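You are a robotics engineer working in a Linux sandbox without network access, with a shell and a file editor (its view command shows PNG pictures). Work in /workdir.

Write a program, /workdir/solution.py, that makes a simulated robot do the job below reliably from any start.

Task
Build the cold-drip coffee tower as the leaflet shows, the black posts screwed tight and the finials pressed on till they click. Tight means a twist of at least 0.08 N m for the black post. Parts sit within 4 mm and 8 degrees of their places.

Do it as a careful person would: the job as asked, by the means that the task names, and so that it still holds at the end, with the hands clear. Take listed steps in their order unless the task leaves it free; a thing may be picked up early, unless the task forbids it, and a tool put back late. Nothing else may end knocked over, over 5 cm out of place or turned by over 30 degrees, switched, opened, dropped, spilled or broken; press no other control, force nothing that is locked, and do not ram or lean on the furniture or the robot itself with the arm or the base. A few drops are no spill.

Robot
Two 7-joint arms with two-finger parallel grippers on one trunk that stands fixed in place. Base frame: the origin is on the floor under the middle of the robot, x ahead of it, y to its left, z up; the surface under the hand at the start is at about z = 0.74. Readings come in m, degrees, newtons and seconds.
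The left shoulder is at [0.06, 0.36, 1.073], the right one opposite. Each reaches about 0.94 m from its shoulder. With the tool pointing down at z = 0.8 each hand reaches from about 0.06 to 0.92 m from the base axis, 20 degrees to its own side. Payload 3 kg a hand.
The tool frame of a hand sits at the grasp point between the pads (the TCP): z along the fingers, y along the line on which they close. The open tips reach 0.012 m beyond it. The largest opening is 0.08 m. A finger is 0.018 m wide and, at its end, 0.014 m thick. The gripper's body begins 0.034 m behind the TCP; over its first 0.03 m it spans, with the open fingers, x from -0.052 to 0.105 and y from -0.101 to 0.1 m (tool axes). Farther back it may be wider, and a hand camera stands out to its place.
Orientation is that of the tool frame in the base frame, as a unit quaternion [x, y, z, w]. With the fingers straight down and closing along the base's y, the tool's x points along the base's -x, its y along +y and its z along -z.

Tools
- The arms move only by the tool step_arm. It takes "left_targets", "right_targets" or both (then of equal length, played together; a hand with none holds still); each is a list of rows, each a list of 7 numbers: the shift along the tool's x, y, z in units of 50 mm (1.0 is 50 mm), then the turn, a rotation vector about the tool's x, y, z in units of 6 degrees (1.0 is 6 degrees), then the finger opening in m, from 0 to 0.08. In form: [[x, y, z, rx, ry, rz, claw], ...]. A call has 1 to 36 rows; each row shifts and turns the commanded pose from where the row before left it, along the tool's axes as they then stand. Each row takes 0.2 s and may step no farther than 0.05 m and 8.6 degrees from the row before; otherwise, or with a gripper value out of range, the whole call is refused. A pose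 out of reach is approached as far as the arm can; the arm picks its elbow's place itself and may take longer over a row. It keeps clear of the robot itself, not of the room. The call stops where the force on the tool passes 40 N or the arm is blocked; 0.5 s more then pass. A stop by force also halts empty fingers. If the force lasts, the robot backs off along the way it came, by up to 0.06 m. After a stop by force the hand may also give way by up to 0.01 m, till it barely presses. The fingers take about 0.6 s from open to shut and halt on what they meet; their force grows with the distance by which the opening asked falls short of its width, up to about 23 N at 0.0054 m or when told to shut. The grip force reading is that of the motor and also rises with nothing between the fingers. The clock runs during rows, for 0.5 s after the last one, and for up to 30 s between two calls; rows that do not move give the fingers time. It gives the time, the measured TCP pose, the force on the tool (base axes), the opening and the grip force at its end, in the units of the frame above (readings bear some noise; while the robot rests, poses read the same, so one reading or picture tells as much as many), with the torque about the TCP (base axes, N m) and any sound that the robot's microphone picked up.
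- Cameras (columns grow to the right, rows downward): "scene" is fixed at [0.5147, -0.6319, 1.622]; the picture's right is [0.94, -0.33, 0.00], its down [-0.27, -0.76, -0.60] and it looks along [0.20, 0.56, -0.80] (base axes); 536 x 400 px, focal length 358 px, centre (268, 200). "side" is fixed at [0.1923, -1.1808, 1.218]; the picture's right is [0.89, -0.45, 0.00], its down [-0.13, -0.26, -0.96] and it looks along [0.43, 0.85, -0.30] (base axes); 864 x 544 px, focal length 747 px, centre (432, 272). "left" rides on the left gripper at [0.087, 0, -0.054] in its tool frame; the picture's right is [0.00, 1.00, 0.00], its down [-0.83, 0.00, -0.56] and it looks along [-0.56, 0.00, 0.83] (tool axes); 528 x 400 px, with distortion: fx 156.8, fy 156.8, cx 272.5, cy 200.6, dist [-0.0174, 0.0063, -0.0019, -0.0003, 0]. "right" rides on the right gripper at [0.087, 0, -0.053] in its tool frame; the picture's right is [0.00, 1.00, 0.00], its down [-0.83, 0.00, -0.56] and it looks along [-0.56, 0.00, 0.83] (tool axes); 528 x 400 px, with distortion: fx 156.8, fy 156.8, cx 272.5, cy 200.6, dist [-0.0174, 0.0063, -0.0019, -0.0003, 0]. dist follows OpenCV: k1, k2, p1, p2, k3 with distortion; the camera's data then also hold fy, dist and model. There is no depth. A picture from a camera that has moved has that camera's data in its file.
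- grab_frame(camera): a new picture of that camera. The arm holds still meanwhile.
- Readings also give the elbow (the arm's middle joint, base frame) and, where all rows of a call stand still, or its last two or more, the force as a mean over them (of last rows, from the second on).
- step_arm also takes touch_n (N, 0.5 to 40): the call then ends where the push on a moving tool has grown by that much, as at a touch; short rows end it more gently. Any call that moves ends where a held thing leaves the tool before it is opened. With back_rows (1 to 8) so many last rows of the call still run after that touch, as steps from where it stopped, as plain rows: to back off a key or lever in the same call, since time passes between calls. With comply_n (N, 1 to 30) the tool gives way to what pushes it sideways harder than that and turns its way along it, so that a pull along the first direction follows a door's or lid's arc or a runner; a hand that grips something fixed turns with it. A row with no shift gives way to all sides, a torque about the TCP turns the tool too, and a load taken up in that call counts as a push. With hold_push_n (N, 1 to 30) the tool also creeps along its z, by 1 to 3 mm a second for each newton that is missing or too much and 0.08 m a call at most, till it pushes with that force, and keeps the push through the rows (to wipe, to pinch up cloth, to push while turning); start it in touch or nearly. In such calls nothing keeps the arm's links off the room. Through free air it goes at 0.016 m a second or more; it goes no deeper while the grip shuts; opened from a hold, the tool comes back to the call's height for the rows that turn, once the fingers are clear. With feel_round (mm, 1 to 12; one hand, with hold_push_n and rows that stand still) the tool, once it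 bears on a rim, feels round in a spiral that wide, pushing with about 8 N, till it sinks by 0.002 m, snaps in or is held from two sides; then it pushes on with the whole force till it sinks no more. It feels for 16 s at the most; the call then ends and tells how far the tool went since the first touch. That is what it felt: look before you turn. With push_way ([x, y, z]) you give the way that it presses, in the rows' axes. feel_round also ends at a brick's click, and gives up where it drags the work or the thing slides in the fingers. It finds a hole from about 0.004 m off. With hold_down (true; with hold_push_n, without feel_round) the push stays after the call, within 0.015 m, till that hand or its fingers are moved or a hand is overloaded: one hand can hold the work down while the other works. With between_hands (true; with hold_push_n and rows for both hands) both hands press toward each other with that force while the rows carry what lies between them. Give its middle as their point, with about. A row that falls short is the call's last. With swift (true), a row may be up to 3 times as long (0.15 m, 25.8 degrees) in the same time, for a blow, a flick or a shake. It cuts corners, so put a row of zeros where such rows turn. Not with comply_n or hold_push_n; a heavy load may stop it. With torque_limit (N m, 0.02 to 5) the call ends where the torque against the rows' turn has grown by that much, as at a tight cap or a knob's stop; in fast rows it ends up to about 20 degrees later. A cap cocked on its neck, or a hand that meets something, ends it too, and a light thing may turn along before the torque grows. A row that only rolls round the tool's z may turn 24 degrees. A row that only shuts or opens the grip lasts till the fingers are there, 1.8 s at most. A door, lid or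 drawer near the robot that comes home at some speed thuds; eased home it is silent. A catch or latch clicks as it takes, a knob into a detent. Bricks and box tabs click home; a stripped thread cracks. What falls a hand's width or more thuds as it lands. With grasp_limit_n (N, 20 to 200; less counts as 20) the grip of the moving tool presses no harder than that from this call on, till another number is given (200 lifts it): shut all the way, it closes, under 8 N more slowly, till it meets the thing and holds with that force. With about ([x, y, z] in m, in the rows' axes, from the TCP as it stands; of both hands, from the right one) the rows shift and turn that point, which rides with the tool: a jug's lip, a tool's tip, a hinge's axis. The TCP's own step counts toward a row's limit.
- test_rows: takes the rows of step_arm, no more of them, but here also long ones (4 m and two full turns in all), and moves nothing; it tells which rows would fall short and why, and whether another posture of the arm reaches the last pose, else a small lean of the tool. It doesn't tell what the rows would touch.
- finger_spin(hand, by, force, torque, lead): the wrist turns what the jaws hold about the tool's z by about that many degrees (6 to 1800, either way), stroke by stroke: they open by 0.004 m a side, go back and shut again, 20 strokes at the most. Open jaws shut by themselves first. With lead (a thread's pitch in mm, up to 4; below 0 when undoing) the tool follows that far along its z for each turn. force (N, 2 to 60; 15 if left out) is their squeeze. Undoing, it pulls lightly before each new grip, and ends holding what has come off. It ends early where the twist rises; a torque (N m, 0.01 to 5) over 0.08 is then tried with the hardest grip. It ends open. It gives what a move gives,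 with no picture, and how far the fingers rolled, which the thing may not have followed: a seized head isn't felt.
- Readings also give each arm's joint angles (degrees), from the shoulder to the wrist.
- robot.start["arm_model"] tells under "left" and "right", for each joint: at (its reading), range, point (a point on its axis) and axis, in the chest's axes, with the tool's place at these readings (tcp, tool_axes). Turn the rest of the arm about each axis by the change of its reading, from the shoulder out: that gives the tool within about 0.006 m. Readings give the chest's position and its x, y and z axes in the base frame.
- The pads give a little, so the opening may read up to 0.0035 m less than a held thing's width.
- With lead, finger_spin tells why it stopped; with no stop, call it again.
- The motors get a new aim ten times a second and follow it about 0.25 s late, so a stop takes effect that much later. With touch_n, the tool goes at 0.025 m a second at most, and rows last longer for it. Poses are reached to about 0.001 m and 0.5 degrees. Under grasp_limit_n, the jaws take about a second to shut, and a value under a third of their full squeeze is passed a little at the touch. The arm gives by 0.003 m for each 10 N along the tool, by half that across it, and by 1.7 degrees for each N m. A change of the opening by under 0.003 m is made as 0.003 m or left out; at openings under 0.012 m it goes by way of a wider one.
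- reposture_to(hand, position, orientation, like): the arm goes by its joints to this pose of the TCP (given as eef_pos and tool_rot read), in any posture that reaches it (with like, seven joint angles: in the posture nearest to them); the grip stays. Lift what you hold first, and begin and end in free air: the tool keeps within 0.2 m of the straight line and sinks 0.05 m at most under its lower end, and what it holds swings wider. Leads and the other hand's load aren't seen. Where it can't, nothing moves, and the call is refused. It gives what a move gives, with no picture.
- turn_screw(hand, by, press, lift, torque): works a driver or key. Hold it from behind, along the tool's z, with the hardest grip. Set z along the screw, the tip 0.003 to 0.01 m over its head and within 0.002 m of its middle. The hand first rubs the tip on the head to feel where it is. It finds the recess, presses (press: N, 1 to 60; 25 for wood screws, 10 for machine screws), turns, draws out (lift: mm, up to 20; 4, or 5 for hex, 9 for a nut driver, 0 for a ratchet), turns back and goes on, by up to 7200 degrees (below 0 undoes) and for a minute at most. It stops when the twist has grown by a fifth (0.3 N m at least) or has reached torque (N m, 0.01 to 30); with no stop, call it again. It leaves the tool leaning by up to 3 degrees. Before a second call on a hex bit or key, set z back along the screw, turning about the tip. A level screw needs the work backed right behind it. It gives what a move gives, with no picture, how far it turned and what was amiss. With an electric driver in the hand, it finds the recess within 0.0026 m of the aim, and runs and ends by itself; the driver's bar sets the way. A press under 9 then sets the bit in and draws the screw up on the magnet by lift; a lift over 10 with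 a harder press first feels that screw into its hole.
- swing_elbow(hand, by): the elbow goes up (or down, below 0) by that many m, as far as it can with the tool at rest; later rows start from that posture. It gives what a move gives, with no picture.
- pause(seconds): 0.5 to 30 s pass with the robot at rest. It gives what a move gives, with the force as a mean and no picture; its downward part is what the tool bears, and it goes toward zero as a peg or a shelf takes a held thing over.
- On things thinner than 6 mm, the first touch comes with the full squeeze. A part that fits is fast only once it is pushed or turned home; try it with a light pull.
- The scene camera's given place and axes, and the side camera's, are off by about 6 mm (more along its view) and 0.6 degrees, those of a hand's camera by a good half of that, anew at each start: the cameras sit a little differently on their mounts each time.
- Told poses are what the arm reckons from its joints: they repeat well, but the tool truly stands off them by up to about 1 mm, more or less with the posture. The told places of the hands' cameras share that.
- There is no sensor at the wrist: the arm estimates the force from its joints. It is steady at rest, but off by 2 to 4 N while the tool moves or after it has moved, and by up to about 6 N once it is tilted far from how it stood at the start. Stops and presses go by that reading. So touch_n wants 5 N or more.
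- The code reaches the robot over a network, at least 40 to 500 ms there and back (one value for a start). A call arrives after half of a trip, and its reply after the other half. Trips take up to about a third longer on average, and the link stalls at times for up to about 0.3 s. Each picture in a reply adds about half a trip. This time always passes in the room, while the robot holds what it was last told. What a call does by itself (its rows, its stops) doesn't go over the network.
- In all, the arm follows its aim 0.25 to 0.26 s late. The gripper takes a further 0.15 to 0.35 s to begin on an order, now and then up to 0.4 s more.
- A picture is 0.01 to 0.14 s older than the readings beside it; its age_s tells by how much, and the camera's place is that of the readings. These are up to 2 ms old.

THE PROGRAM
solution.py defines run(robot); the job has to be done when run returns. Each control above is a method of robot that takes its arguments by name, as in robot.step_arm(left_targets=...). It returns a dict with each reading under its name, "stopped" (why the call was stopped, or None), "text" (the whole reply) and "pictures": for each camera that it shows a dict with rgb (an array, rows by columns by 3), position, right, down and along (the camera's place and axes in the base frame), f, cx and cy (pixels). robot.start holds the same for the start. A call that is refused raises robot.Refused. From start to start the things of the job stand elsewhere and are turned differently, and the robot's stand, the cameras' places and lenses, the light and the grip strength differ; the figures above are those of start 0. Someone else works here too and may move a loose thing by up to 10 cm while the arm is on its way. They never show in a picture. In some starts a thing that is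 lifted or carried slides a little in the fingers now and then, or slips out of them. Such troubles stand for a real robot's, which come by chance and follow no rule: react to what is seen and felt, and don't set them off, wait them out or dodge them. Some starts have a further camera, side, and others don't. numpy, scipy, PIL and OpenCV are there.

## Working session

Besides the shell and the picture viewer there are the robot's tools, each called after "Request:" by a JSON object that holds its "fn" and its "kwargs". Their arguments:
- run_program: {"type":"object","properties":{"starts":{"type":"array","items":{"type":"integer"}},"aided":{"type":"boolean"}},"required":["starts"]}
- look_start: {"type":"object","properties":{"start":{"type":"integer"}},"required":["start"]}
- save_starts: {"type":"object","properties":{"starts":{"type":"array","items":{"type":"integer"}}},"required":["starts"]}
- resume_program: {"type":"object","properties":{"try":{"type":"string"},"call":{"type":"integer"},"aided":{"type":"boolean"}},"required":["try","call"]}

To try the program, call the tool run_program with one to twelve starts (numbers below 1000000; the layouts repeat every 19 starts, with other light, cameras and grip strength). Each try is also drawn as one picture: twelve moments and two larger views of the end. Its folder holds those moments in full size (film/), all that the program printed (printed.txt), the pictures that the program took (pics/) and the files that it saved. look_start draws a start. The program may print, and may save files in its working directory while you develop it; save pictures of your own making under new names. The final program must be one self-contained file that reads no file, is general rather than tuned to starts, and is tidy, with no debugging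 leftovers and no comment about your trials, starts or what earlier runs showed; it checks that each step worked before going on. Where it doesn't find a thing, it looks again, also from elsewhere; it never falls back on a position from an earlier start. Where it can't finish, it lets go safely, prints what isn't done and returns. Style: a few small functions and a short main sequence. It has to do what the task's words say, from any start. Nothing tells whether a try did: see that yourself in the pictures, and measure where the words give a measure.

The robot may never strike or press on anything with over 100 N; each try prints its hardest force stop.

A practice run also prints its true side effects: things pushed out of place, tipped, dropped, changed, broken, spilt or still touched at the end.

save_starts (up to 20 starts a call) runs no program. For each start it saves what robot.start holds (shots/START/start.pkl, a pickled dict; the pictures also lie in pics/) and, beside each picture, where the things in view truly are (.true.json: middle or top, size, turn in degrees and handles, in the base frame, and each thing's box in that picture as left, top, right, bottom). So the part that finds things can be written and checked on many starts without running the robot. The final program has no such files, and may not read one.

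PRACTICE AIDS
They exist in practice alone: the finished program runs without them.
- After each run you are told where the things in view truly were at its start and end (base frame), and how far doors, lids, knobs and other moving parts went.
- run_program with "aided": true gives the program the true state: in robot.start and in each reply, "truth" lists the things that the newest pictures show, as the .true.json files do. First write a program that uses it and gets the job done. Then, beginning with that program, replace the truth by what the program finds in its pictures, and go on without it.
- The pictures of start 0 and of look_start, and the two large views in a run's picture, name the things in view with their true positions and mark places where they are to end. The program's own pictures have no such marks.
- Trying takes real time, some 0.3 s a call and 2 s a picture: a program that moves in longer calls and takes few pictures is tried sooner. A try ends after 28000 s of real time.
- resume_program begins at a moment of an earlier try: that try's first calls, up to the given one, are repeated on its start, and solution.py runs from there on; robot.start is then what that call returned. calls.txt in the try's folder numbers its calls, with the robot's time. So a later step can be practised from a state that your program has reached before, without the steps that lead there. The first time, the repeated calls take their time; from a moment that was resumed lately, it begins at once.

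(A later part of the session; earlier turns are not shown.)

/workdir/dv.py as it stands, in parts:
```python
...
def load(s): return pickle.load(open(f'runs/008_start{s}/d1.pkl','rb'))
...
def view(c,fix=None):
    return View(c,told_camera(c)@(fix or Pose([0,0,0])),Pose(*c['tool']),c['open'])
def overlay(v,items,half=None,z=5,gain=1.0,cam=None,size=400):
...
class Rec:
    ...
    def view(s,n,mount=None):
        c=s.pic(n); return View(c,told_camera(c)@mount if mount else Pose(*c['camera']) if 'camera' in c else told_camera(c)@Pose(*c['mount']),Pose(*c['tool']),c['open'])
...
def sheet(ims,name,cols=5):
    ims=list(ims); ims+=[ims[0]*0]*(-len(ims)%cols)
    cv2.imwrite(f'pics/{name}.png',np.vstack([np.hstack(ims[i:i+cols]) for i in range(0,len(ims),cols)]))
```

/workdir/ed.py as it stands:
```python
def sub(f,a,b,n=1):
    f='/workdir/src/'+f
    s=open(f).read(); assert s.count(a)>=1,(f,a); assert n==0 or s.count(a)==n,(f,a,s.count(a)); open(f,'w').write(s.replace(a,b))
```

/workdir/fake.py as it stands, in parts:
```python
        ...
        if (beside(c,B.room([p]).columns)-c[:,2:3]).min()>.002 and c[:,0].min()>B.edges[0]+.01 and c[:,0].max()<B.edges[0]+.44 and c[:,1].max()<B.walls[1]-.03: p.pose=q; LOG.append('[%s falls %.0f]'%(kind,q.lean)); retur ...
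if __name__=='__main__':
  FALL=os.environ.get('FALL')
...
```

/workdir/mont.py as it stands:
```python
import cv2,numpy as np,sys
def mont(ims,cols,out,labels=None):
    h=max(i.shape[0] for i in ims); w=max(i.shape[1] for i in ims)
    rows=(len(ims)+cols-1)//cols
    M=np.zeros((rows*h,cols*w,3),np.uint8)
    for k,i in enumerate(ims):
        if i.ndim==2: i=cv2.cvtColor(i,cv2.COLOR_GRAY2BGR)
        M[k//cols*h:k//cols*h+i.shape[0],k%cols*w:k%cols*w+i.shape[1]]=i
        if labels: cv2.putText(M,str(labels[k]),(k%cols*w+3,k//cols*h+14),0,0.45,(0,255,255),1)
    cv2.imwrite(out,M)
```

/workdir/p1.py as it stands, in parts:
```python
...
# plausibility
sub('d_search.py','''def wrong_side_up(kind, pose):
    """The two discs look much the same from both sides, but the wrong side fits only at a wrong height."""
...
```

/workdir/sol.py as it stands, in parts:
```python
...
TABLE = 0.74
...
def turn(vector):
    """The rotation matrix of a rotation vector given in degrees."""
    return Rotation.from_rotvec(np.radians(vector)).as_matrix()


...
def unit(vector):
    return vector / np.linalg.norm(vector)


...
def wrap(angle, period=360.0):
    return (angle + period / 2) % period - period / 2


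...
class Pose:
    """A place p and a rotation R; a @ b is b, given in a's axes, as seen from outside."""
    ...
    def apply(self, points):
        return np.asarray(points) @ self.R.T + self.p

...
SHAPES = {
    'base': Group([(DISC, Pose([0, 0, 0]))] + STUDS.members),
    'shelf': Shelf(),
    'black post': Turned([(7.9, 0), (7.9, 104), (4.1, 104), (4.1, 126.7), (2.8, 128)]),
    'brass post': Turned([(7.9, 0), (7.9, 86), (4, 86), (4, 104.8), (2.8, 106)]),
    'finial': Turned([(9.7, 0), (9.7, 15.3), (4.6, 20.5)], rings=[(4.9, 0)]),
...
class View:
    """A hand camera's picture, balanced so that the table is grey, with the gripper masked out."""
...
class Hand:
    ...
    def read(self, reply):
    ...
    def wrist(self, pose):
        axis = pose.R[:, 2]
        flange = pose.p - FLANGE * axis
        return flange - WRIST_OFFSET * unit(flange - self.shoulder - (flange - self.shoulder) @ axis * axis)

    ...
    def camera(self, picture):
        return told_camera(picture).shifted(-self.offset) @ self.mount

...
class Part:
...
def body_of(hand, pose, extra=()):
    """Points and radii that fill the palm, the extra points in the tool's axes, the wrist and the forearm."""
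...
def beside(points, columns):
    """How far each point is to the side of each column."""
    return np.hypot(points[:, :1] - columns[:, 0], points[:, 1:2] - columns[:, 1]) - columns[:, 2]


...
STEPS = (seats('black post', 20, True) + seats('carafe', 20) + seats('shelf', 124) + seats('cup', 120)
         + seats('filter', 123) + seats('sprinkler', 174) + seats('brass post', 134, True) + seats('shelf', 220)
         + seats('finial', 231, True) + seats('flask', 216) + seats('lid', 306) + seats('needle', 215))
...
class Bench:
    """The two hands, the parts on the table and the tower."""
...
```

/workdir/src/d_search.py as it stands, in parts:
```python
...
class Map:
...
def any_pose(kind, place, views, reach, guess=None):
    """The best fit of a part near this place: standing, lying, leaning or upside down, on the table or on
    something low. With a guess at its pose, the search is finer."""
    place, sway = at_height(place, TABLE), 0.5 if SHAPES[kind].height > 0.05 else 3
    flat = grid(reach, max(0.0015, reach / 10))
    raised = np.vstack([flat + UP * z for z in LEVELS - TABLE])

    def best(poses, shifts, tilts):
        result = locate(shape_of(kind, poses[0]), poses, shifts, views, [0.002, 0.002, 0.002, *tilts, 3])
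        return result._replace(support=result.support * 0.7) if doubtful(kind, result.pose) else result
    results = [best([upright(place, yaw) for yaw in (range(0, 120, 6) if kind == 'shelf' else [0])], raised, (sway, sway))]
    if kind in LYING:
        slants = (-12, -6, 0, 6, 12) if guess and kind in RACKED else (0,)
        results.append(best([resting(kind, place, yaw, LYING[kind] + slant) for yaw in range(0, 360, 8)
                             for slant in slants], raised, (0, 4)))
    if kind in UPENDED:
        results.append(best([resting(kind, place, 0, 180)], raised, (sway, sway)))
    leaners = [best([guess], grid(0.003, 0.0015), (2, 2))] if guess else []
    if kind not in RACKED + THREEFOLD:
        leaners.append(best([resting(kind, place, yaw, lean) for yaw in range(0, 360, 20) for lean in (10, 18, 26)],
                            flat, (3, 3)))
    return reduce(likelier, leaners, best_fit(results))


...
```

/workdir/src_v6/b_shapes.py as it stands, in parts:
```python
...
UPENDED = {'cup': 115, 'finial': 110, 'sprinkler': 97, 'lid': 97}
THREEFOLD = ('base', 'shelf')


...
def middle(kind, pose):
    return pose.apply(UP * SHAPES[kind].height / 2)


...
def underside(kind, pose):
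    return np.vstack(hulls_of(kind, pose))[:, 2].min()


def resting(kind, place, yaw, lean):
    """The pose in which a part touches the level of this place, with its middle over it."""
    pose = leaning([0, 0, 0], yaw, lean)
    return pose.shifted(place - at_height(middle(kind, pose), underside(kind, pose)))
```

```bash
cd /workdir; cat t40.py; cat t54.py; python t54.py 021_start196 603 610 | cut -c1-200; cat src/e_hand.py
```

```text
# rerun any_pose at the true place on recorded close looks
from dv import *
import sys,glob,os
for run in sys.argv[1:]:
    R=Rec(run)
    for f in R.fits:
        if f[1] not in('found','guess') or f[2]=='base': continue
        n=f[0]; T=[t for t in R.pics[n]['truth'] if NAME.get(t['name'])==f[2]]
        if not T: continue
        t=min(T,key=lambda t:gap(t['centre'],middle(f[2],f[4])))
        if gap(t['centre'],middle(f[2],f[4]))>0.06: continue
        vs=[R.view(k) for k in range(n-(1 if f[1]=='found' else 2),n+1)]
        t0=time.time(); r=any_pose(f[2],np.array(t['centre'])+[.004,-.003,0],vs,0.012,f[3] if f[1]=='found' else None)
        print(run[-3:],n,f[1],f[2],'was %.2f lean %.0f'%(f[5],f[4].lean),'| now %.2f lean %.0f true %s'%(r.support,r.pose.lean,t['tilt']),(middle(f[2],r.pose)-t['centre'])*1e3,'%.1fs'%(time.time()-t0))
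from dv import *
import sys
np.set_printoptions(precision=0,suppress=True,linewidth=200)
R=Rec(sys.argv[1]); a,b=int(sys.argv[2]),int(sys.argv[3]); side=3 if len(sys.argv)>4 and sys.argv[4]=='l' else 4
for r in R.R['arms']:
    if a<=r[0]<=b:
        x=r[side]; P=Pose(x[:3],Rotation.from_quat(x[3:7]).as_matrix()); print(r[0],'%.1f'%r[1],r[2][:6],x[:3]*1e3,'yaw %.0f pitch %.0f'%(P.yaw,180-P.lean),'F',x[17:20],'op %.1f'%(x[23]*1e3),'gf %.0f'%x[24],*(('elbow',x[7:10]*1e3,'j',x[10:17]) if len(sys.argv)>5 else ()))
603 1431.1 step_a [ 690. -237.  831.] yaw -79 pitch 0 F [-1. -2.  0.] op 80.0 gf 0
605 1445.7 step_a [ 688. -235.  812.] yaw 120 pitch 48 F [ 1. -7.  0.] op 80.0 gf 0
606 1446.5 step_a [ 690. -234.  800.] yaw 120 pitch 46 F [ 0. -8. 11.] op 80.0 gf 0
607 1447.3 step_a [ 690. -234.  801.] yaw 119 pitch 46 F [  2. -10.  20.] op 80.0 gf 0
608 1448.1 step_a [ 690. -234.  801.] yaw 120 pitch 46 F [  4. -13.  28.] op 80.0 gf 0
609 1457.1 step_a [ 689. -213.  909.] yaw 121 pitch 48 F [-0. -6.  4.] op 80.0 gf 0
610 1469.5 step_a [ 690. -242.  796.] yaw 20 pitch 1 F [-1. -3. -1.] op 80.0 gf 0


# ---------------------------------------------------------------- the arms

OPEN = 0.08
FLANGE, WRIST_OFFSET, UPPER_ARM, FOREARM = 0.207, 0.088, 0.3266, 0.3928
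REST_JOINTS = [0, 11, 0, 70, 0, 100, 0]


class Trouble(Exception):
    """A step went wrong and may be tried again."""


class Stuck(Exception):
    """The job cannot go on."""


@dataclass
class Load:
    """What a hand holds: its pose in the tool's axes, now and at first, where the tool took it, whether it
    stood there, and its width between the fingers."""
    kind: str
    pose: Pose
    gripped: Pose
    taken: Pose
    stood: bool
    width: float


def tool_pose(point, yaw, pitch=0.0):
    """Fingers down, the camera behind them as seen along yaw, and the tips pitched along yaw."""
    return Pose(point, turn(UP * yaw) @ turn([0, -pitch, 0]) @ np.diag([-1.0, 1.0, -1.0]))


def eased(length):
    """The shares of a move at the ends of its rows, for a length in full steps."""
    steps = np.ones(max(1, math.ceil(length)))
    if length > 1.5:
        steps = np.r_[0.5, steps[1:], 0.5]
    return np.cumsum(steps) / steps.sum()


class Hand:
    def __init__(self, robot, side):
        self.robot, self.side, self.sign = robot, side, 1 if side == 'left' else -1
        self.shoulder = np.add(robot.start['chest position'], [0.06, 0.36 * self.sign, 0])
        self.rest = tool_pose([0.68, 0.36, 1.2] if side == 'left' else [0.68, -0.42, 1.2], 0)
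        self.mount, self.offset = Pose([0, 0, 0]), np.zeros(3)
        self.claw = OPEN
        self.load = None
        self.heard = ''
        self.failed = []
        self.read(robot.start)

    def read(self, reply):
        self.reply = reply
        self.pose = Pose(reply[f'{self.side}_eef_pos'], Rotation.from_quat(reply[f'{self.side}_tool_rot']).as_matrix())
        self.opening = reply[f'{self.side}_opening']
        self.force = np.array(reply[f'{self.side}_force'])
        self.squeeze = reply[f'{self.side}_grip_force']
        self.joints = reply[f'{self.side}_joint angles']
        self.heard += str(reply.get('heard', ''))
        return reply['stopped']

    def azimuth(self, point):
        return bearing(point - self.shoulder)

    def twist(self, pose):
        """The angle of the last joint, which ranges from -209 to 119."""
        return wrap((pose.yaw - self.azimuth(pose.p)) * self.sign + 45) - 45

    def facing(self, point, twist):
        """The pose, fingers down, with this twist of the last joint."""
        return tool_pose(point, self.azimuth(point) + twist * self.sign)

    def wrist(self, pose):
        axis = pose.R[:, 2]
        flange = pose.p - FLANGE * axis
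        return flange - WRIST_OFFSET * unit(flange - self.shoulder - (flange - self.shoulder) @ axis * axis)

    def spare_reach(self, pose):
        return UPPER_ARM + FOREARM - np.linalg.norm(self.wrist(pose) - self.shoulder)

    def bend(self, pose):
        """The angle between the forearm and the fingers."""
        line = self.wrist(pose) - self.shoulder
        span = np.linalg.norm(line)
        corner = math.acos(min(1, (FOREARM ** 2 + span ** 2 - UPPER_ARM ** 2) / (2 * FOREARM * span)))
        return math.degrees(math.acos(line @ pose.R[:, 2] / span) - corner) - 12

    def reaches(self, pose):
        return (self.spare_reach(pose) > 0.002 and -197 < self.twist(pose) < 107
                and self.bend(pose) > 0 and pose.lean > 127)

    def drawn_in(self, pose):
        """The pose, drawn toward the shoulder till it is within reach."""
        while self.spare_reach(pose) < 0.004:
            pose = pose.shifted(-0.003 * heading(self.azimuth(pose.p)))
        return pose

    def swing(self, start, end):
        """The spin about the vertical, the way that the wrist can go, and the tilt that lead from start to end."""
        spin = (self.twist(end) - self.twist(start)) * self.sign + wrap(self.azimuth(end.p) - self.azimuth(start.p))
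        return spin, turn_of(start.R.T @ turn(-UP * spin) @ end.R)

    def between(self, start, end, step):
        """The poses of the rows from start to end."""
        spin, tilt = self.swing(start, end)
        length = max(np.linalg.norm(end.p - start.p) / step, math.hypot(spin, np.linalg.norm(tilt)) / 7.8)
        return [Pose(start.p + share * (end.p - start.p), turn(UP * spin * share) @ start.R @ turn(tilt * share))
                for share in eased(length)]

    def move(self, *stations, step=0.045, **options):
        """Goes through the poses and tells why it was stopped, if it was."""
        path = [self.pose]
        for station in stations:
            path += self.between(path[-1], station, step)
        steps = [before.inverse() @ after for before, after in zip(path, path[1:])]
        steps = [s for s in steps[:-1] if np.linalg.norm(s.p) + np.linalg.norm(turn_of(s.R)) > 1e-6] + steps[-1:]
        rows = [[*map(float, s.p / 0.05), *map(float, turn_of(s.R) / 6), float(self.claw)] for s in steps]
        for first in range(0, len(rows), 36):
            if self.read(self.robot.step_arm(**{f'{self.side}_targets': rows[first:first + 36]}, **options)):
                break
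        return self.reply['stopped']

    def go(self, *stations, step=0.045):
        """Moves through free air and makes sure of arriving."""
        for _ in range(3):
            if self.move(*stations, step=step):
                break
            miss = self.pose.inverse() @ stations[-1]
            if np.linalg.norm(miss.p) < 0.002 and miss.lean < 1 and abs(miss.yaw) < 1:
                return
            stations = stations[-1:]
        self.check_load()
        self.failed.append(stations[-1])
        raise Trouble(f'the {self.side} arm does not get to {stations[-1].p.round(3)}')

    def check_load(self):
        """Shuts fingers that have gone slack, and makes sure that they still hold the part as they took it."""
        if self.load and self.squeeze < 5:
            self.grip(0)
        if self.load and self.opening < self.load.width - 0.003:
            raise Trouble(f'the {self.load.kind} has slipped in the fingers')

    def straighten(self):
        """Brings the elbow back up, in the rest pose."""
        orientation = Rotation.from_matrix(self.rest.R).as_quat()
        self.read(self.robot.reposture_to(hand=self.side, position=self.rest.p.tolist(),
                                          orientation=orientation.tolist(), like=REST_JOINTS))

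    def rise(self, by):
        self.move(self.drawn_in(self.pose.shifted(UP * by)))

    def grip(self, opening):
        self.claw = float(np.clip(opening, 0, OPEN))
        self.read(self.robot.step_arm(**{f'{self.side}_targets': [[0.0] * 6 + [self.claw]]}))

    def camera(self, picture):
        return told_camera(picture).shifted(-self.offset) @ self.mount

    def look(self):
        picture = self.robot.grab_frame(camera=self.side)['pictures'][self.side]
        return View(picture, self.camera(picture), self.pose, self.opening)
```

```bash
cd /workdir; grep -c "found finial" runs/*/log.txt | grep -v ':0'; cat src/zdev.py
```

```text
runs/013_start57/log.txt:3
runs/013_start64/log.txt:4
runs/013_start68/log.txt:2
runs/014_start58/log.txt:1
runs/014_start60/log.txt:1
runs/015_start114/log.txt:2
runs/015_start115/log.txt:1
runs/015_start118/log.txt:1
runs/015_start124/log.txt:1
runs/015_start127/log.txt:1
runs/016_start155/log.txt:2
runs/016_start156/log.txt:1
runs/016_start160/log.txt:5
runs/016_start162/log.txt:4
runs/017_start1000/log.txt:1
runs/017_start1002/log.txt:5
runs/017_start1003/log.txt:2
runs/017_start1004/log.txt:1
runs/017_start1005/log.txt:2
runs/019_start182/log.txt:1
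runs/020_start1009/log.txt:3
runs/020_start1011/log.txt:3
runs/020_start1013/log.txt:3
runs/021_start190/log.txt:1
runs/021_start196/log.txt:18
runs/021_start197/log.txt:3


# ================================================================ development harness
import sys, pickle, time, traceback
np.set_printoptions(precision=1, suppress=True, linewidth=200)
NAME={'tower base':'base','three-armed shelf':'shelf','brass finial':'finial','ceramic filter':'filter','sprinkler plate':'sprinkler','flask lid':'lid','drip needle':'needle','small carafe':'carafe','grounds cup':'cup','water flask':'flask','black post':'black post','brass post':'brass post'}
REC={'pics':[],'fits':[],'truth':[],'states':{},'arms':[]}
class Proxy:
    def __init__(s,r): s.r=r; s.start=r.start; s.Refused=r.Refused; s.n=0; s.truth=r.start.get('truth',[]); s.clock=0
    def __getattr__(s,name):
        def call(**kw):
            rep=getattr(s.r,name)(**kw); s.n+=1; s.clock=rep.get('clock',s.clock)
            if 'truth' in rep: s.truth=rep['truth'] if isinstance(rep['truth'],list) else rep['truth'].get('things',[])
            if name=='grab_frame':
                s.clock=s.clock
                REC['pics'].append(dict(rep['pictures'][kw['camera']],rgb=cv2.imencode('.png',np.asarray(rep['pictures'][kw['camera']]['rgb']))[1],call=s.n,side=kw['camera'],truth=s.truth)); rep['pictures'][kw['camera']]['no']=len(REC['pics'])-1
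            else:
                REC['arms'].append((s.n,s.clock,name,*[np.r_[rep[a+'_eef_pos'],rep[a+'_tool_rot'],rep[a+'_elbow'],rep[a+'_joint angles'],rep[a+'_force'],rep[a+'_ft_torque'],rep[a+'_opening'],rep[a+'_grip_force']] for a in('left','right')]))
                extra={k:v for k,v in rep.items() if not k.startswith(('left','right','chest')) and k not in('text','clock','pictures','truth','stopped','taken','stops so far') and not k.startswith('stopped in')}
                why=rep['stopped']
                if why and 'as much as was asked' in why: why='T'
                if why or extra: print('   #%d %.0fs'%(s.n,s.clock),name,(why or '')[:150],extra)
            return rep
        return call
def tpose(t):
    p=np.array([*t['centre'][:2],t['foot_top_z'][0]]); k=NAME[t['name']]
    if k=='shelf': p-=0.016*heading(t['yaw']+90)
    return upright(p,t['yaw']+90)
def vs_truth(kind,pose):
    c=[t for t in PX.truth if NAME.get(t['name'])==kind]
    if not c: return ''
    t=min(c,key=lambda t:np.linalg.norm(t['centre']-middle(kind,pose))); q=tpose(t)
    if t['tilt']>5 or pose.lean>5:
        e=middle(kind,pose)-t['centre']
        return 'miderr %s lean %.0f true %s'%(e*1e3,pose.lean,t['tilt']) if np.linalg.norm(e)<.06 else 'lean %.0f'%pose.lean
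    if np.linalg.norm(q.p-pose.p)>0.04: return ''
    return 'err %s tilt %s'%((pose.p-q.p)*1e3,t['tilt'])+(' yaw %.1f'%wrap(pose.yaw-q.yaw,120) if kind in('base','shelf') else '')
_view=View.__init__
def _vinit(s,picture,camera,tool,opening):
    _view(s,picture,camera,tool,opening); REC['pics'][picture['no']].update(tool=(tool.p,tool.R),open=opening,camera=(camera.p,camera.R))
View.__init__=_vinit
def note(tag,kind,*a):
    h='#%d %.0fs %s %s'%(PX.n,PX.clock,tag,kind)
    if a and isinstance(a[0],Fit):
        d=a[1].inverse()@a[0].pose; REC['fits'].append((len(REC['pics'])-1,tag,kind,(a[1].p,a[1].R),(a[0].pose.p,a[0].pose.R),a[0].support))
        print(h,'pic',len(REC['pics'])-1,'sup %.2f'%a[0].support,'moved',(a[0].pose.p-a[1].p)*1e3,turn_of(d.R),vs_truth(kind,a[2] if len(a)>2 else a[0].pose))
    elif a and isinstance(a[0],Hand):
        hd=a[0]; print(h,'f',hd.force,'open %.1f'%(hd.opening*1e3),'height %.1f'%(a[1]*1e3))
    elif a and isinstance(a[0],Plan):
        p=a[0]; print('=====',h,'cost %.2f'%p.cost,p.hand and p.hand.side,*(('take',p.take.p*1e3,'yaw %.0f pitch %.0f'%(p.take.yaw,180-p.take.lean),'put',p.put.p*1e3,'yaw %.0f pitch %.0f'%(p.put.yaw,180-p.put.lean)) if p.take and p.put else ()))
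    elif a and isinstance(a[0],Bench):
        b=a[0]; REC['states']['survey']=dict(edges=b.edges,parts=[(p.kind,p.pose.p,p.pose.R) for p in [b.base]+b.parts]); print(h,np.array(b.edges)*1e3,[(hd.mount.p*1e3,turn_of(hd.mount.R),hd.offset*1e3) for hd in (b.left,b.right)])
        for p in [b.base]+b.parts: print('     ',p.kind,p.pose.p*1e3,'%.0f'%p.pose.yaw,vs_truth(p.kind,p.pose))
    else: print(h,*a)
_run=run
def run(robot):
    global PX
    out=sys.stdout; sys.stdout=open('log.txt','w',buffering=1); PX=Proxy(robot); t0=time.time()
    try: _run(PX)
    except Exception: traceback.print_exc(file=sys.stdout); print('FAILED',traceback.format_exc().split('\n')[-2][:150],file=out)
    finally:
        print('wall %.0f sim %.0f calls %d'%(time.time()-t0,PX.clock,PX.n))
        import resource; print('peak MB',resource.getrusage(0).ru_maxrss//1024)
        pickle.dump(REC,open('rec.pkl','wb')); sys.stdout=out
_install=install
def install(bench,number):
    REC['states'][number,PX.n]=dict(edges=bench.edges,walls=bench.walls,fixtures=bench.fixtures,built=len(bench.built),parts=[(p.kind,p.pose.p,p.pose.R) for p in [bench.base]+bench.parts])
    try: return _install(bench,number)
    except Stuck:
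        REC['states']['stuck']=dict(edges=bench.edges,walls=bench.walls,fixtures=bench.fixtures,built=len(bench.built),parts=[(p.kind,p.pose.p,p.pose.R) for p in [bench.base]+bench.parts]); raise
```

```bash
cd /workdir; python t54.py 021_start196 602 610 r e | cut -c1-200; grep -A1 -E '^   #60[4-9]' runs/021_start196/log.txt | cut -c1-250; sed -n 1,28p runs/021_start196/log.txt | grep -v '^   #' | cut -c1-150; cat t61.py
```

```text
603 1431.1 step_a [ 690. -237.  831.] yaw -79 pitch 0 F [-1. -2.  0.] op 80.0 gf 0 elbow [ 292. -256. 1278.] j [ 31.  37. -21. 106.  20.  41.  78.]
605 1445.7 step_a [ 688. -235.  812.] yaw 120 pitch 48 F [ 1. -7.  0.] op 80.0 gf 0 elbow [ 301. -254. 1267.] j [ 26.  39.  -7. 107. -67.  47. -44.]
606 1446.5 step_a [ 690. -234.  800.] yaw 120 pitch 46 F [ 0. -8. 11.] op 80.0 gf 0 elbow [ 306. -257. 1261.] j [ 25.  40.  -6. 106. -67.  44. -43.]
607 1447.3 step_a [ 690. -234.  801.] yaw 119 pitch 46 F [  2. -10.  20.] op 80.0 gf 0 elbow [ 306. -256. 1261.] j [ 25.  40.  -6. 106. -67.  45. -43.]
608 1448.1 step_a [ 690. -234.  801.] yaw 120 pitch 46 F [  4. -13.  28.] op 80.0 gf 0 elbow [ 306. -256. 1261.] j [ 25.  40.  -6. 106. -67.  45. -43.]
609 1457.1 step_a [ 689. -213.  909.] yaw 121 pitch 48 F [-0. -6.  4.] op 80.0 gf 0 elbow [ 263. -266. 1311.] j [ 26.  29.  -4. 109. -62.  53. -53.]
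610 1469.5 step_a [ 690. -242.  796.] yaw 20 pitch 1 F [-1. -3. -1.] op 80.0 gf 0 elbow [ 316. -302. 1268.] j [ 14.  39.  -3. 106.   1.  35.  -9.]
   #609 1457s step_arm stopped in row 10 (right hand): the force on the tool passed its limit at 48 N (the readings are from after the stop); the commanded pose is now the m {'heard': 'pop'}
Trying again: the right arm does not get to [ 0.7 -0.2  0.8].
#23 39s calib base pic 10 sup 0.82 moved [-4.8  3.1 -0. ] [ 0.   0.  -1.1] err [-0.3 -0.5 -0. ] tilt 0 yaw -0.5
#43 74s calib shelf pic 19 sup 0.88 moved [ 0.7 -2.1  0. ] [ 0.   0.  -0.1] err [-0.1  0.2  0. ] tilt 0 yaw 0.1
#43 74s leaflet  0.5765193247474387 [983.5 -87.7 740. ] 2.0702804155990293
#43 74s survey  [ 496. -720.  518.] [(array([0.8, 0.9, 2.9]), array([-0.1,  0.2,  0.1]), array([-0.1, -1.1,  0. ])), (array([ 1. , -1.9, -4.1]), array
      base [785.7 -80.5 740. ] -2 err [-0.3 -0.5  0. ] tilt 0 yaw -0.4
      shelf [808.2 111.2 740. ] 109 err [-0.1  0.2  0. ] tilt 0 yaw 0.1
      shelf [654.4 121.1 740. ] 59 err [ 0.4 -0.7  0. ] tilt 0 yaw 0.3
      brass post [633.5 232.7 752. ] 0 err [-0.5 -1.3  0. ] tilt 0
      brass post [691.2 247.3 752. ] 0 err [-0.8 -0.7  0. ] tilt 0
      brass post [749.4 261.8 752. ] 0 err [-0.6 -0.2  0. ] tilt 0
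      black post [737.3 311.6 752. ] 0 
      black post [679.  297.3 752. ] 0 err [-0.  -1.7  0. ] tilt 0
      black post [620.4 283.3 752. ] 0 err [-0.6 -0.7  0. ] tilt 0
      needle [ 650.7 -340.3  752. ] 0 err [-1.3 -0.3  0. ] tilt 1
      lid [ 693.4 -576.5  740. ] 0 err [-0.6 -0.5  0. ] tilt 0
      finial [ 663.6 -278.8  740. ] 0 
      finial [ 619. -159.  740.] 0 
      finial [ 695.5 -213.7  740. ] 0 err [0.5 0.3 0. ] tilt 0
      flask [ 807.7 -421.9  740. ] 0 err [-0.3 -0.9  0. ] tilt 0
      carafe [ 888.1 -294.6  740. ] 0 err [-0.9 -0.6  0. ] tilt 0
      cup [ 567.6 -416.6  740. ] 0 err [-0.4 -0.6  0. ] tilt 0
      sprinkler [582.4 -85.6 740. ] 0 err [0.4 0.4 0. ] tilt 0
      filter [ 643.5 -220.4  740. ] 0 err [-0.5 -0.4  0. ] tilt 0
===== #43 74s aside sprinkler cost 0.05 right take [582.4 -85.6 759. ] yaw 30 pitch 0 put [ 762.4 -285.6  759. ] yaw -30 pitch 0
#46 106s take sprinkler pic 20 sup 0.54 moved [-0.2 -0.1  0. ] [0. 0. 0.] err [0.2 0.3 0. ] tilt 0
#52 117s held sprinkler pic 21 sup 0.72 moved [ 0.1 -0.2 -0.6] [-0.1  0.3 -0. ] err [ 0.5 -0.7 -0.1] tilt 0
#54 120s down sprinkler f [-2.1 -0.8  5.6] open 55.9 height -0.7
===== #56 123s slide base cost 0.99 right take [756.  -23.8 775. ] yaw 30 pitch 0 put [626.    6.2 775. ] yaw 30 pitch 0
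from fake import *
R=Rec(sys.argv[1]); print(list(R.R['states'])); st=[v for k,v in R.R['states'].items() if k==eval(sys.argv[2])][0]
parts=[Part(k,Pose(p,r)) for k,p,r in st['parts']]
F=Fake(pickle.load(open('shots/0/start.pkl','rb'))); B=F.b=Bench(F); F.cur=None; F.bad={}; F.flying=False; F.cpu=0
B.base=parts[0]; B.parts=parts[1:]; B.edges=st['edges']; B.fixtures=st['fixtures']; B.walls=st['walls']; B.built=list(STEPS[:st['built']])
n=st['built']; part=B.of_kind(STEPS[n][0])[0]; print(B.edges,part.pose.p*1e3,part.pose.yaw,part.pose.lean)
def note(tag,kind,*a):
    if a and isinstance(a[0],Plan):
        p=a[0]; print(tag,kind,'%.2f'%p.cost,p.hand and p.hand.side,*(('take',p.take.p*1e3,'yaw %.0f pitch %.0f'%(p.take.yaw,180-p.take.lean),'put',p.put.p*1e3,'yaw %.0f pitch %.0f'%(p.put.yaw,180-p.put.lean)) if p.take and p.put else ()))
sol.note=note
print([(round(c,1),(middle(part.kind,p)*1e3).round(),round(p.yaw)) for c,p in lying_places(B,part)])
print([(round(c,1),(p.p*1e3).round()) for c,p in standing_places(B,part,())])
sol.persist(B,sol.install,n); print(F.bad)
```

```bash
cd /workdir; ls runs/021_start196 runs/021_start196/film; python - <<'E'
import pickle
d=pickle.load(open('shots/'+sorted(__import__('os').listdir('shots'))[0]+'/start.pkl','rb'))
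import json
print(json.dumps(d['arm_model']['right'],indent=0).replace('\n',' ')[:1800])
E
```

```text
runs/021_start196:
calls.txt
film
film.png
log.txt
pics
printed.txt
rec.pkl
solution.py

runs/021_start196/film:
00_0s.png
01_47s.png
02_74s.png
03_137s.png
04_270s.png
05_417s.png
06_654s.png
07_809s.png
08_1110s.png
09_1523s.png
10_1696s.png
11_1942s.png
{ "at": [ 2.88, -12.96, 4.77, 140.24, 1.22, 52.79, 6.53 ], "range": [ [ -164.0, 164.0 ], [ -99.0, 99.0 ], [ -164.0, 164.0 ], [ 6.0, 174.0 ], [ -164.0, 164.0 ], [ -33.0, 179.0 ], [ -209.0, 119.0 ] ], "point": [ [ 0.06, -0.36, 0.0 ], [ 0.06, -0.36, 0.0 ], [ -0.0108, -0.3636, 0.3079 ], [ 0.0689, -0.3527, 0.3264 ], [ 0.4216, -0.3092, 0.1592 ], [ 0.4216, -0.3092, 0.1592 ], [ 0.5088, -0.299, 0.0521 ] ], "axis": [ [ 0.0, 0.0, 1.0 ], [ -0.0502, 0.9987, 0.0 ], [ -0.224, -0.0113, 0.9745 ], [ -0.131, 0.9912, -0.0187 ], [ 0.7899, 0.093, -0.6061 ], [ -0.1183, 0.993, -0.0018 ], [ -0.0016, -0.002, -1.0 ] ], "slides": [ false, false, false, false, false, false, false ], "tcp": [ 0.5087, -0.2992, -0.0479 ], "tool_axes": [ [ -1.0, -0.0045, 0.0016 ], [ -0.0045, 1.0, -0.002 ], [ -0.0016, -0.002, -1.0 ] ] }
```

```bash
cd /workdir; cat > t70.py <<'E'
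from dv import *
import sys
np.set_printoptions(precision=0,suppress=True,linewidth=200)
R=Rec('021_start196'); print(list(R.R['states']))
st=R.R['states']['stuck'] if 'stuck' in R.R['states'] else list(R.R['states'].values())[-1]
parts=[Part(k,Pose(p,r)) for k,p,r in st['parts']]
S=pickle.load(open('shots/0/start.pkl','rb'))
class F: start=S
B=Bench(F); B.base=parts[0]; B.parts=parts[1:]; B.edges=st['edges']; B.fixtures=st['fixtures']; B.walls=st['walls']; B.built=list(STEPS[:st['built']+2])
print(st['built'],B.base.pose.p*1e3,B.base.pose.yaw,[(p.kind,p.pose.p*1e3) for p in B.parts])
for k,s in B.built[-5:]: print(k,(B.base.pose@s).p*1e3)
m=S['arm_model']['right']
def fk(q):
    T=Pose([0,0,0]); pts=[];ax=[]
    for at,p,a,v in zip(m['at'],m['point'],m['axis'],q):
        pts.append(T.apply(np.array(p))); ax.append(T.R@a)
        Rr=turn(unit(np.array(a))*(v-at)); T=T@Pose(np.array(p)-Rr@p,Rr)
    return np.array(pts)+[0,0,1.073],np.array(ax)
for r in R.R['arms']:
    if r[0] in(605,606,609):
        x=r[4]; P=Pose(x[:3],Rotation.from_quat(x[3:7]).as_matrix())
        pts,ax=fk(x[10:17]); print(r[0],P.p*1e3,'F',x[17:20],'T',x[20:23]*100); print((pts*1e3)[3:],(ax*100)[3:])
        room=B.room(); pp,rr=body_of(B.right,P); c=room.columns
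        aside, above = beside(pp, c), pp[:, 2:] - c[:, 3]
        d=np.where((aside > 0) & (above > 0), np.hypot(aside, above), np.maximum(aside, above))-rr[:,None]
        for i in np.argsort(d.min(1))[:5]: print('  ',i,pp[i]*1e3,rr[i],'%.0f'%(d[i].min()*1e3),c[d[i].argmin()]*1e3)
        print('wrist',B.right.wrist(P)*1e3)
E
python t70.py
```

```text
['survey', (0, 43), (1, 85), (2, 102), (2, 125), (3, 141), (4, 168), (5, 183), (6, 206), (7, 223), (8, 237), (9, 252), (10, 267), (10, 287), (11, 301), (12, 315), (12, 335), (12, 354), (12, 376), (12, 431), (12, 489), (13, 508), (14, 528), (14, 556), (14, 580), (14, 604), (14, 608), (14, 609), (14, 634), (14, 658), (14, 682), (14, 706), (14, 732), (14, 756), (14, 780), (14, 804), (14, 823), (14, 849)]
14 [682. -28. 740.] 26.338329368577888 [('needle', array([ 651., -340.,  752.])), ('lid', array([ 693., -577.,  740.])), ('flask', array([ 808., -422.,  740.])), ('finial', array([ 693., -238.,  761.]))]
shelf [682. -28. 960.]
finial [739.   0. 971.]
finial [628.   7. 971.]
finial [678. -92. 971.]
flask [682. -28. 956.]
605 [ 688. -235.  812.] F [ 1. -7.  0.] T [62. 11. 24.]
[[ 301. -254. 1267.]
 [ 573. -172.  995.]
 [ 573. -172.  995.]
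 [ 648. -172.  879.]] [[-35.  93.  -7.]
 [ 55.  14. -83.]
 [-84.   6. -54.]
 [ 39. -63. -67.]]
   484 [ 621. -128.  926.] 0.046 6 [678. -92.  15. 970.]
   485 [ 605. -103.  953.] 0.046 12 [678. -92.  15. 970.]
   445 [ 690. -117.  837.] 0.0 13 [678. -92.  15. 874.]
   483 [ 637. -153.  899.] 0.046 13 [678. -92.  15. 970.]
   444 [ 699. -111.  837.] 0.0 14 [678. -92.  15. 874.]
wrist [ 534. -155.  956.]
606 [ 690. -234.  800.] F [ 0. -8. 11.] T [214.  15.  17.]
[[ 306. -257. 1261.]
 [ 577. -181.  986.]
 [ 577. -181.  986.]
 [ 651. -174.  870.]] [[-34.  94.  -7.]
 [ 54.  13. -83.]
 [-84.   7. -53.]
 [ 39. -60. -70.]]
   484 [ 623. -132.  918.] 0.046 7 [678. -92.  15. 970.]
   485 [ 607. -108.  946.] 0.046 11 [678. -92.  15. 970.]
   445 [ 693. -116.  830.] 0.0 14 [678. -92.  15. 874.]
   483 [ 639. -156.  890.] 0.046 14 [678. -92.  15. 970.]
   446 [ 684. -122.  829.] 0.0 15 [678. -92.  15. 874.]
wrist [ 536. -161.  947.]
609 [ 689. -213.  909.] F [-0. -6.  4.] T [119.  16.  43.]
[[ 263. -266. 1311.]
 [ 562. -151. 1084.]
 [ 562. -151. 1084.]
 [ 649. -151.  976.]] [[-38.  92.  -4.]
 [ 64.  23. -74.]
 [-77.  16. -61.]
 [ 40. -62. -67.]]
   446 [681. -99. 932.] 0.0 -7 [678. -92.  15. 970.]
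   445 [690. -94. 933.] 0.0 -2 [678. -92.  15. 970.]
   447 [ 672. -104.  932.] 0.0 -2 [678. -92.  15. 970.]
   483 [ 637. -131.  996.] 0.046 2 [678. -92.  10. 986.]
   444 [699. -89. 933.] 0.0 7 [678. -92.  15. 970.]
wrist [ 531. -128. 1045.]
```

View /workdir/runs/021_start196/film/09_1523s.png

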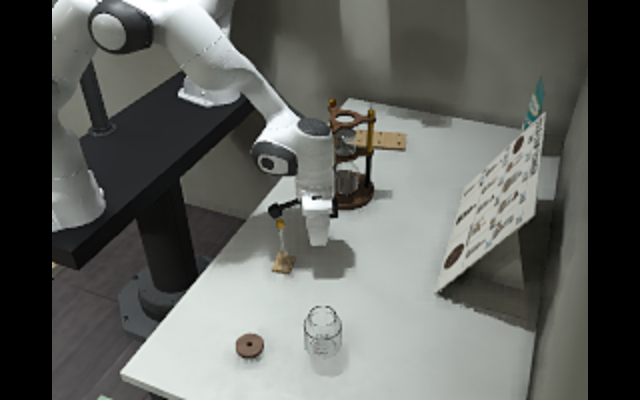

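```bash
cd /workdir; cat > t71.py <<'E'
# collect finial close looks
from dv import *
import glob
out=[]
for p in sorted(glob.glob('runs/0[12]*/log.txt')):
    run=p.split('/')[1]
    if int(run[:3])<13 or 'found finial' not in open(p).read(): continue
    try: R=Rec(run)
    except Exception as e: print(run,e); continue
    last=None;k=0
    for f in R.fits:
        if f[1]=='found' and f[2]=='finial':
            n=f[0]
            if run=='021_start196' and n>150: continue
            try: vs=[R.view(k) for k in (n-1,n)]
            except Exception as e: print(run,e); continue
            out.append((run,n,[(v.picture,(v.camera.p,v.camera.R),(v.tool.p,v.tool.R),v.picture['open']) for v in vs],(f[3].p,f[3].R),(f[4].p,f[4].R),f[5]))
for o in out:
    for v in o[2]: v[0].pop('truth',None)
pickle.dump(out,open('finials.pkl','wb')); print(len(out))
E
OMP_NUM_THREADS=1 python t71.py
cat > t72.py <<'E'
from dv import *
import sys
D=pickle.load(open('finials.pkl','rb'))
def views(o): return [View(p,Pose(*c),Pose(*t),op) for p,c,t,op in o[2]]
if __name__=='__main__':
  ims=[]
  for i,o in enumerate(D):
    vs=views(o); P=Pose(*o[4])
    im=np.hstack([overlay(v,[(SHAPES['finial'],P)],half=28,size=120) for v in vs]); cv2.putText(im,'%d %.2f l%.0f'%(i,o[5],P.lean),(2,12),0,.45,(255,255,0),1); ims.append(im)
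  sheet(ims,'a',7)
E
python t72.py
```

```text
62
```

View /workdir/pics/a.png

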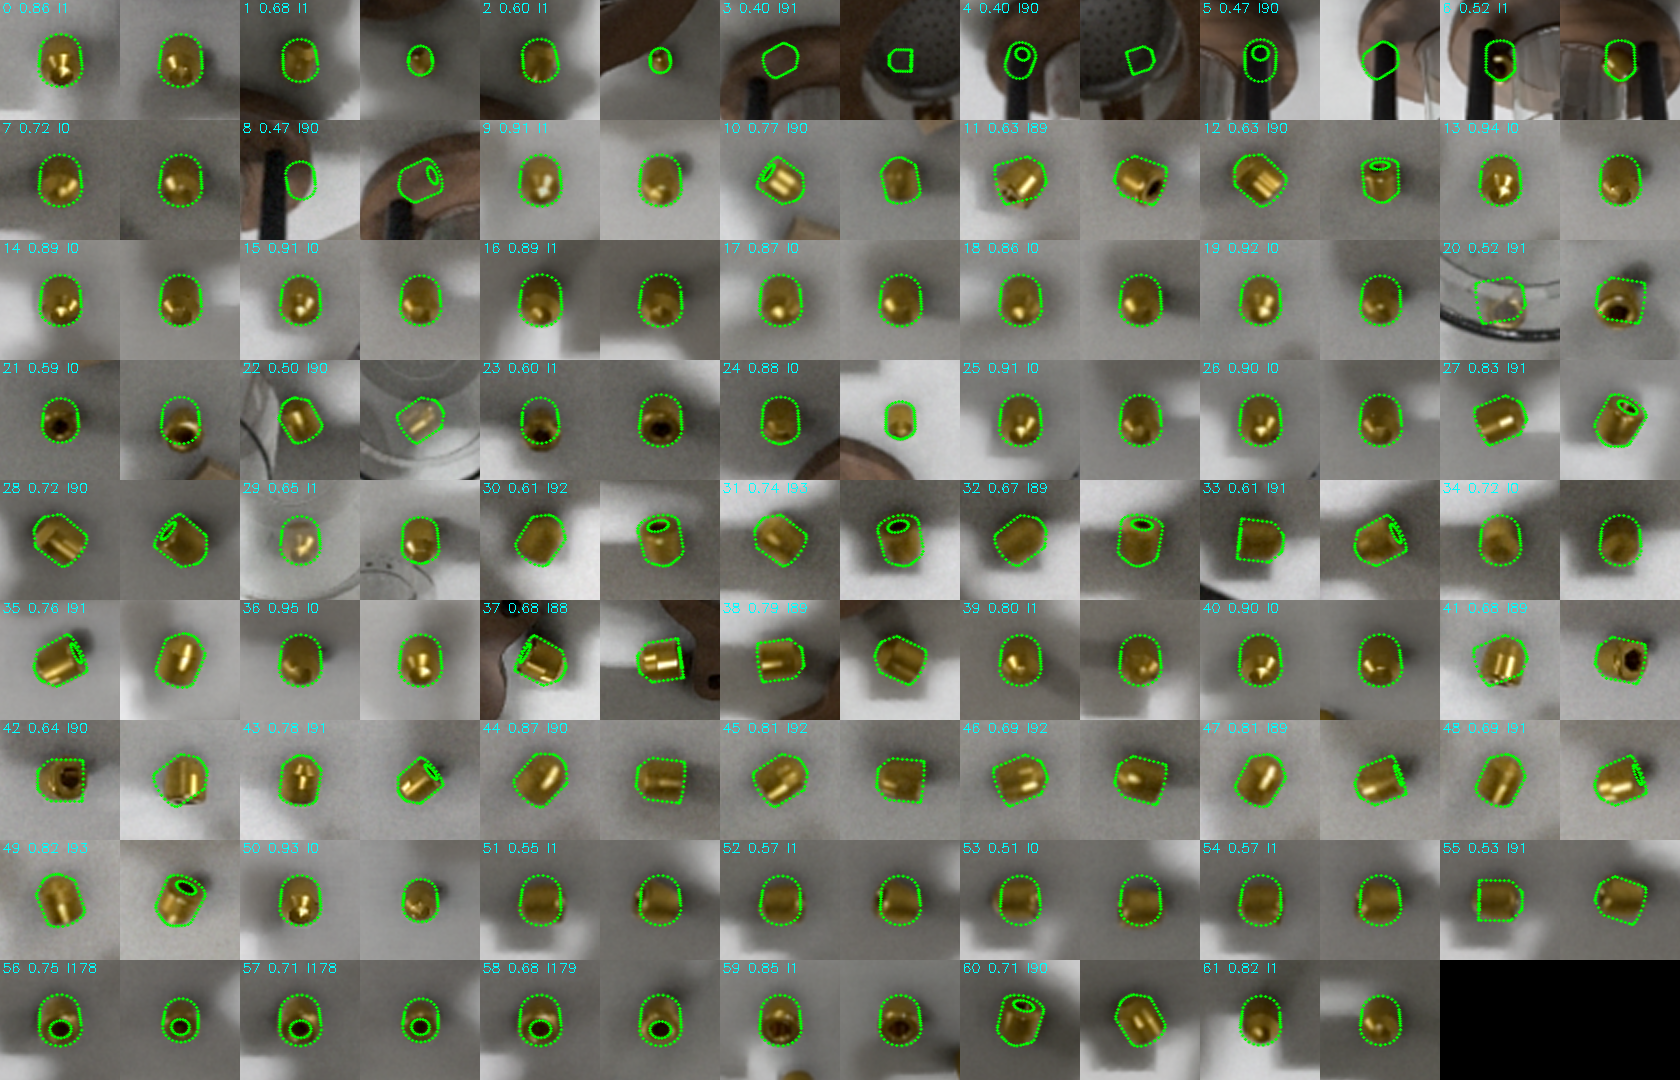

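```bash
cd /workdir; cp -r src src_v7; python - <<'E'
from ed import sub
sub('d_search.py',"""    if kind in UPENDED:
        results.append(best([resting(kind, place, 0, 180)], raised, (sway, sway)))
""","""    if kind in UPENDED:
        results.append(best([resting(kind, place, 0, 180)], raised, (sway, sway)))
    if kind == 'finial':
        results.append(best([resting(kind, place, yaw, ON_CONE) for yaw in range(0, 360, 12)], raised, (0, 4)))
""")
sub('b_shapes.py',"""THREEFOLD = ('base', 'shelf')
""","""ON_CONE = 135
THREEFOLD = ('base', 'shelf')
""")
E
sh build.sh; cat > t73.py <<'E'
from t72 import *
ims=[]
sel=[int(a) for a in sys.argv[1:]] or range(len(D))
for i in sel:
    o=D[i]; vs=views(o); G=Pose(*o[3]); t0=time.time()
    r=any_pose('finial',middle('finial',G),vs,0.012,G); P=r.pose
    if abs(P.lean-Pose(*o[4]).lean)>10 or abs(r.support-o[5])>.05 or abs(wrap(P.yaw-Pose(*o[4]).yaw))>20 and 20<P.lean<160 or len(sys.argv)>1:
        print(i,o[0],o[1],'was %.2f l%.0f now %.2f l%.0f under %.1f %.1fs'%(o[5],Pose(*o[4]).lean,r.support,P.lean,(underside('finial',P)-TABLE)*1e3,time.time()-t0))
        im=np.hstack([overlay(v,[(SHAPES['finial'],P)],half=22,size=200) for v in vs]); cv2.putText(im,'%d %.2f l%.0f'%(i,r.support,P.lean),(2,14),0,.55,(255,255,0),1); ims.append(im)
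sheet(ims,'a',4)
E
OMP_NUM_THREADS=1 python t73.py
```

```text
2 013_start57 107 was 0.60 l1 now 0.62 l135 under 1.5 0.8s
3 013_start64 93 was 0.40 l91 now 0.39 l134 under 1.5 0.8s
4 013_start64 111 was 0.40 l90 now 0.39 l180 under 20.3 0.8s
5 013_start64 122 was 0.47 l90 now 0.46 l179 under -1.4 0.7s
8 013_start68 110 was 0.47 l90 now 0.46 l90 under 21.5 0.7s
10 014_start60 74 was 0.77 l90 now 0.71 l91 under -0.0 0.7s
11 015_start114 75 was 0.63 l89 now 0.80 l134 under -0.0 0.8s
20 016_start160 72 was 0.52 l91 now 0.63 l179 under -1.0 0.8s
21 016_start160 95 was 0.59 l0 now 0.68 l178 under -0.6 0.8s
23 016_start160 118 was 0.60 l1 now 0.71 l179 under -0.4 0.8s
41 020_start1009 25 was 0.68 l89 now 0.80 l135 under 0.3 0.7s
42 020_start1009 30 was 0.64 l90 now 0.79 l136 under -0.2 0.8s
53 021_start196 93 was 0.51 l0 now 0.53 l137 under -1.1 0.7s
```

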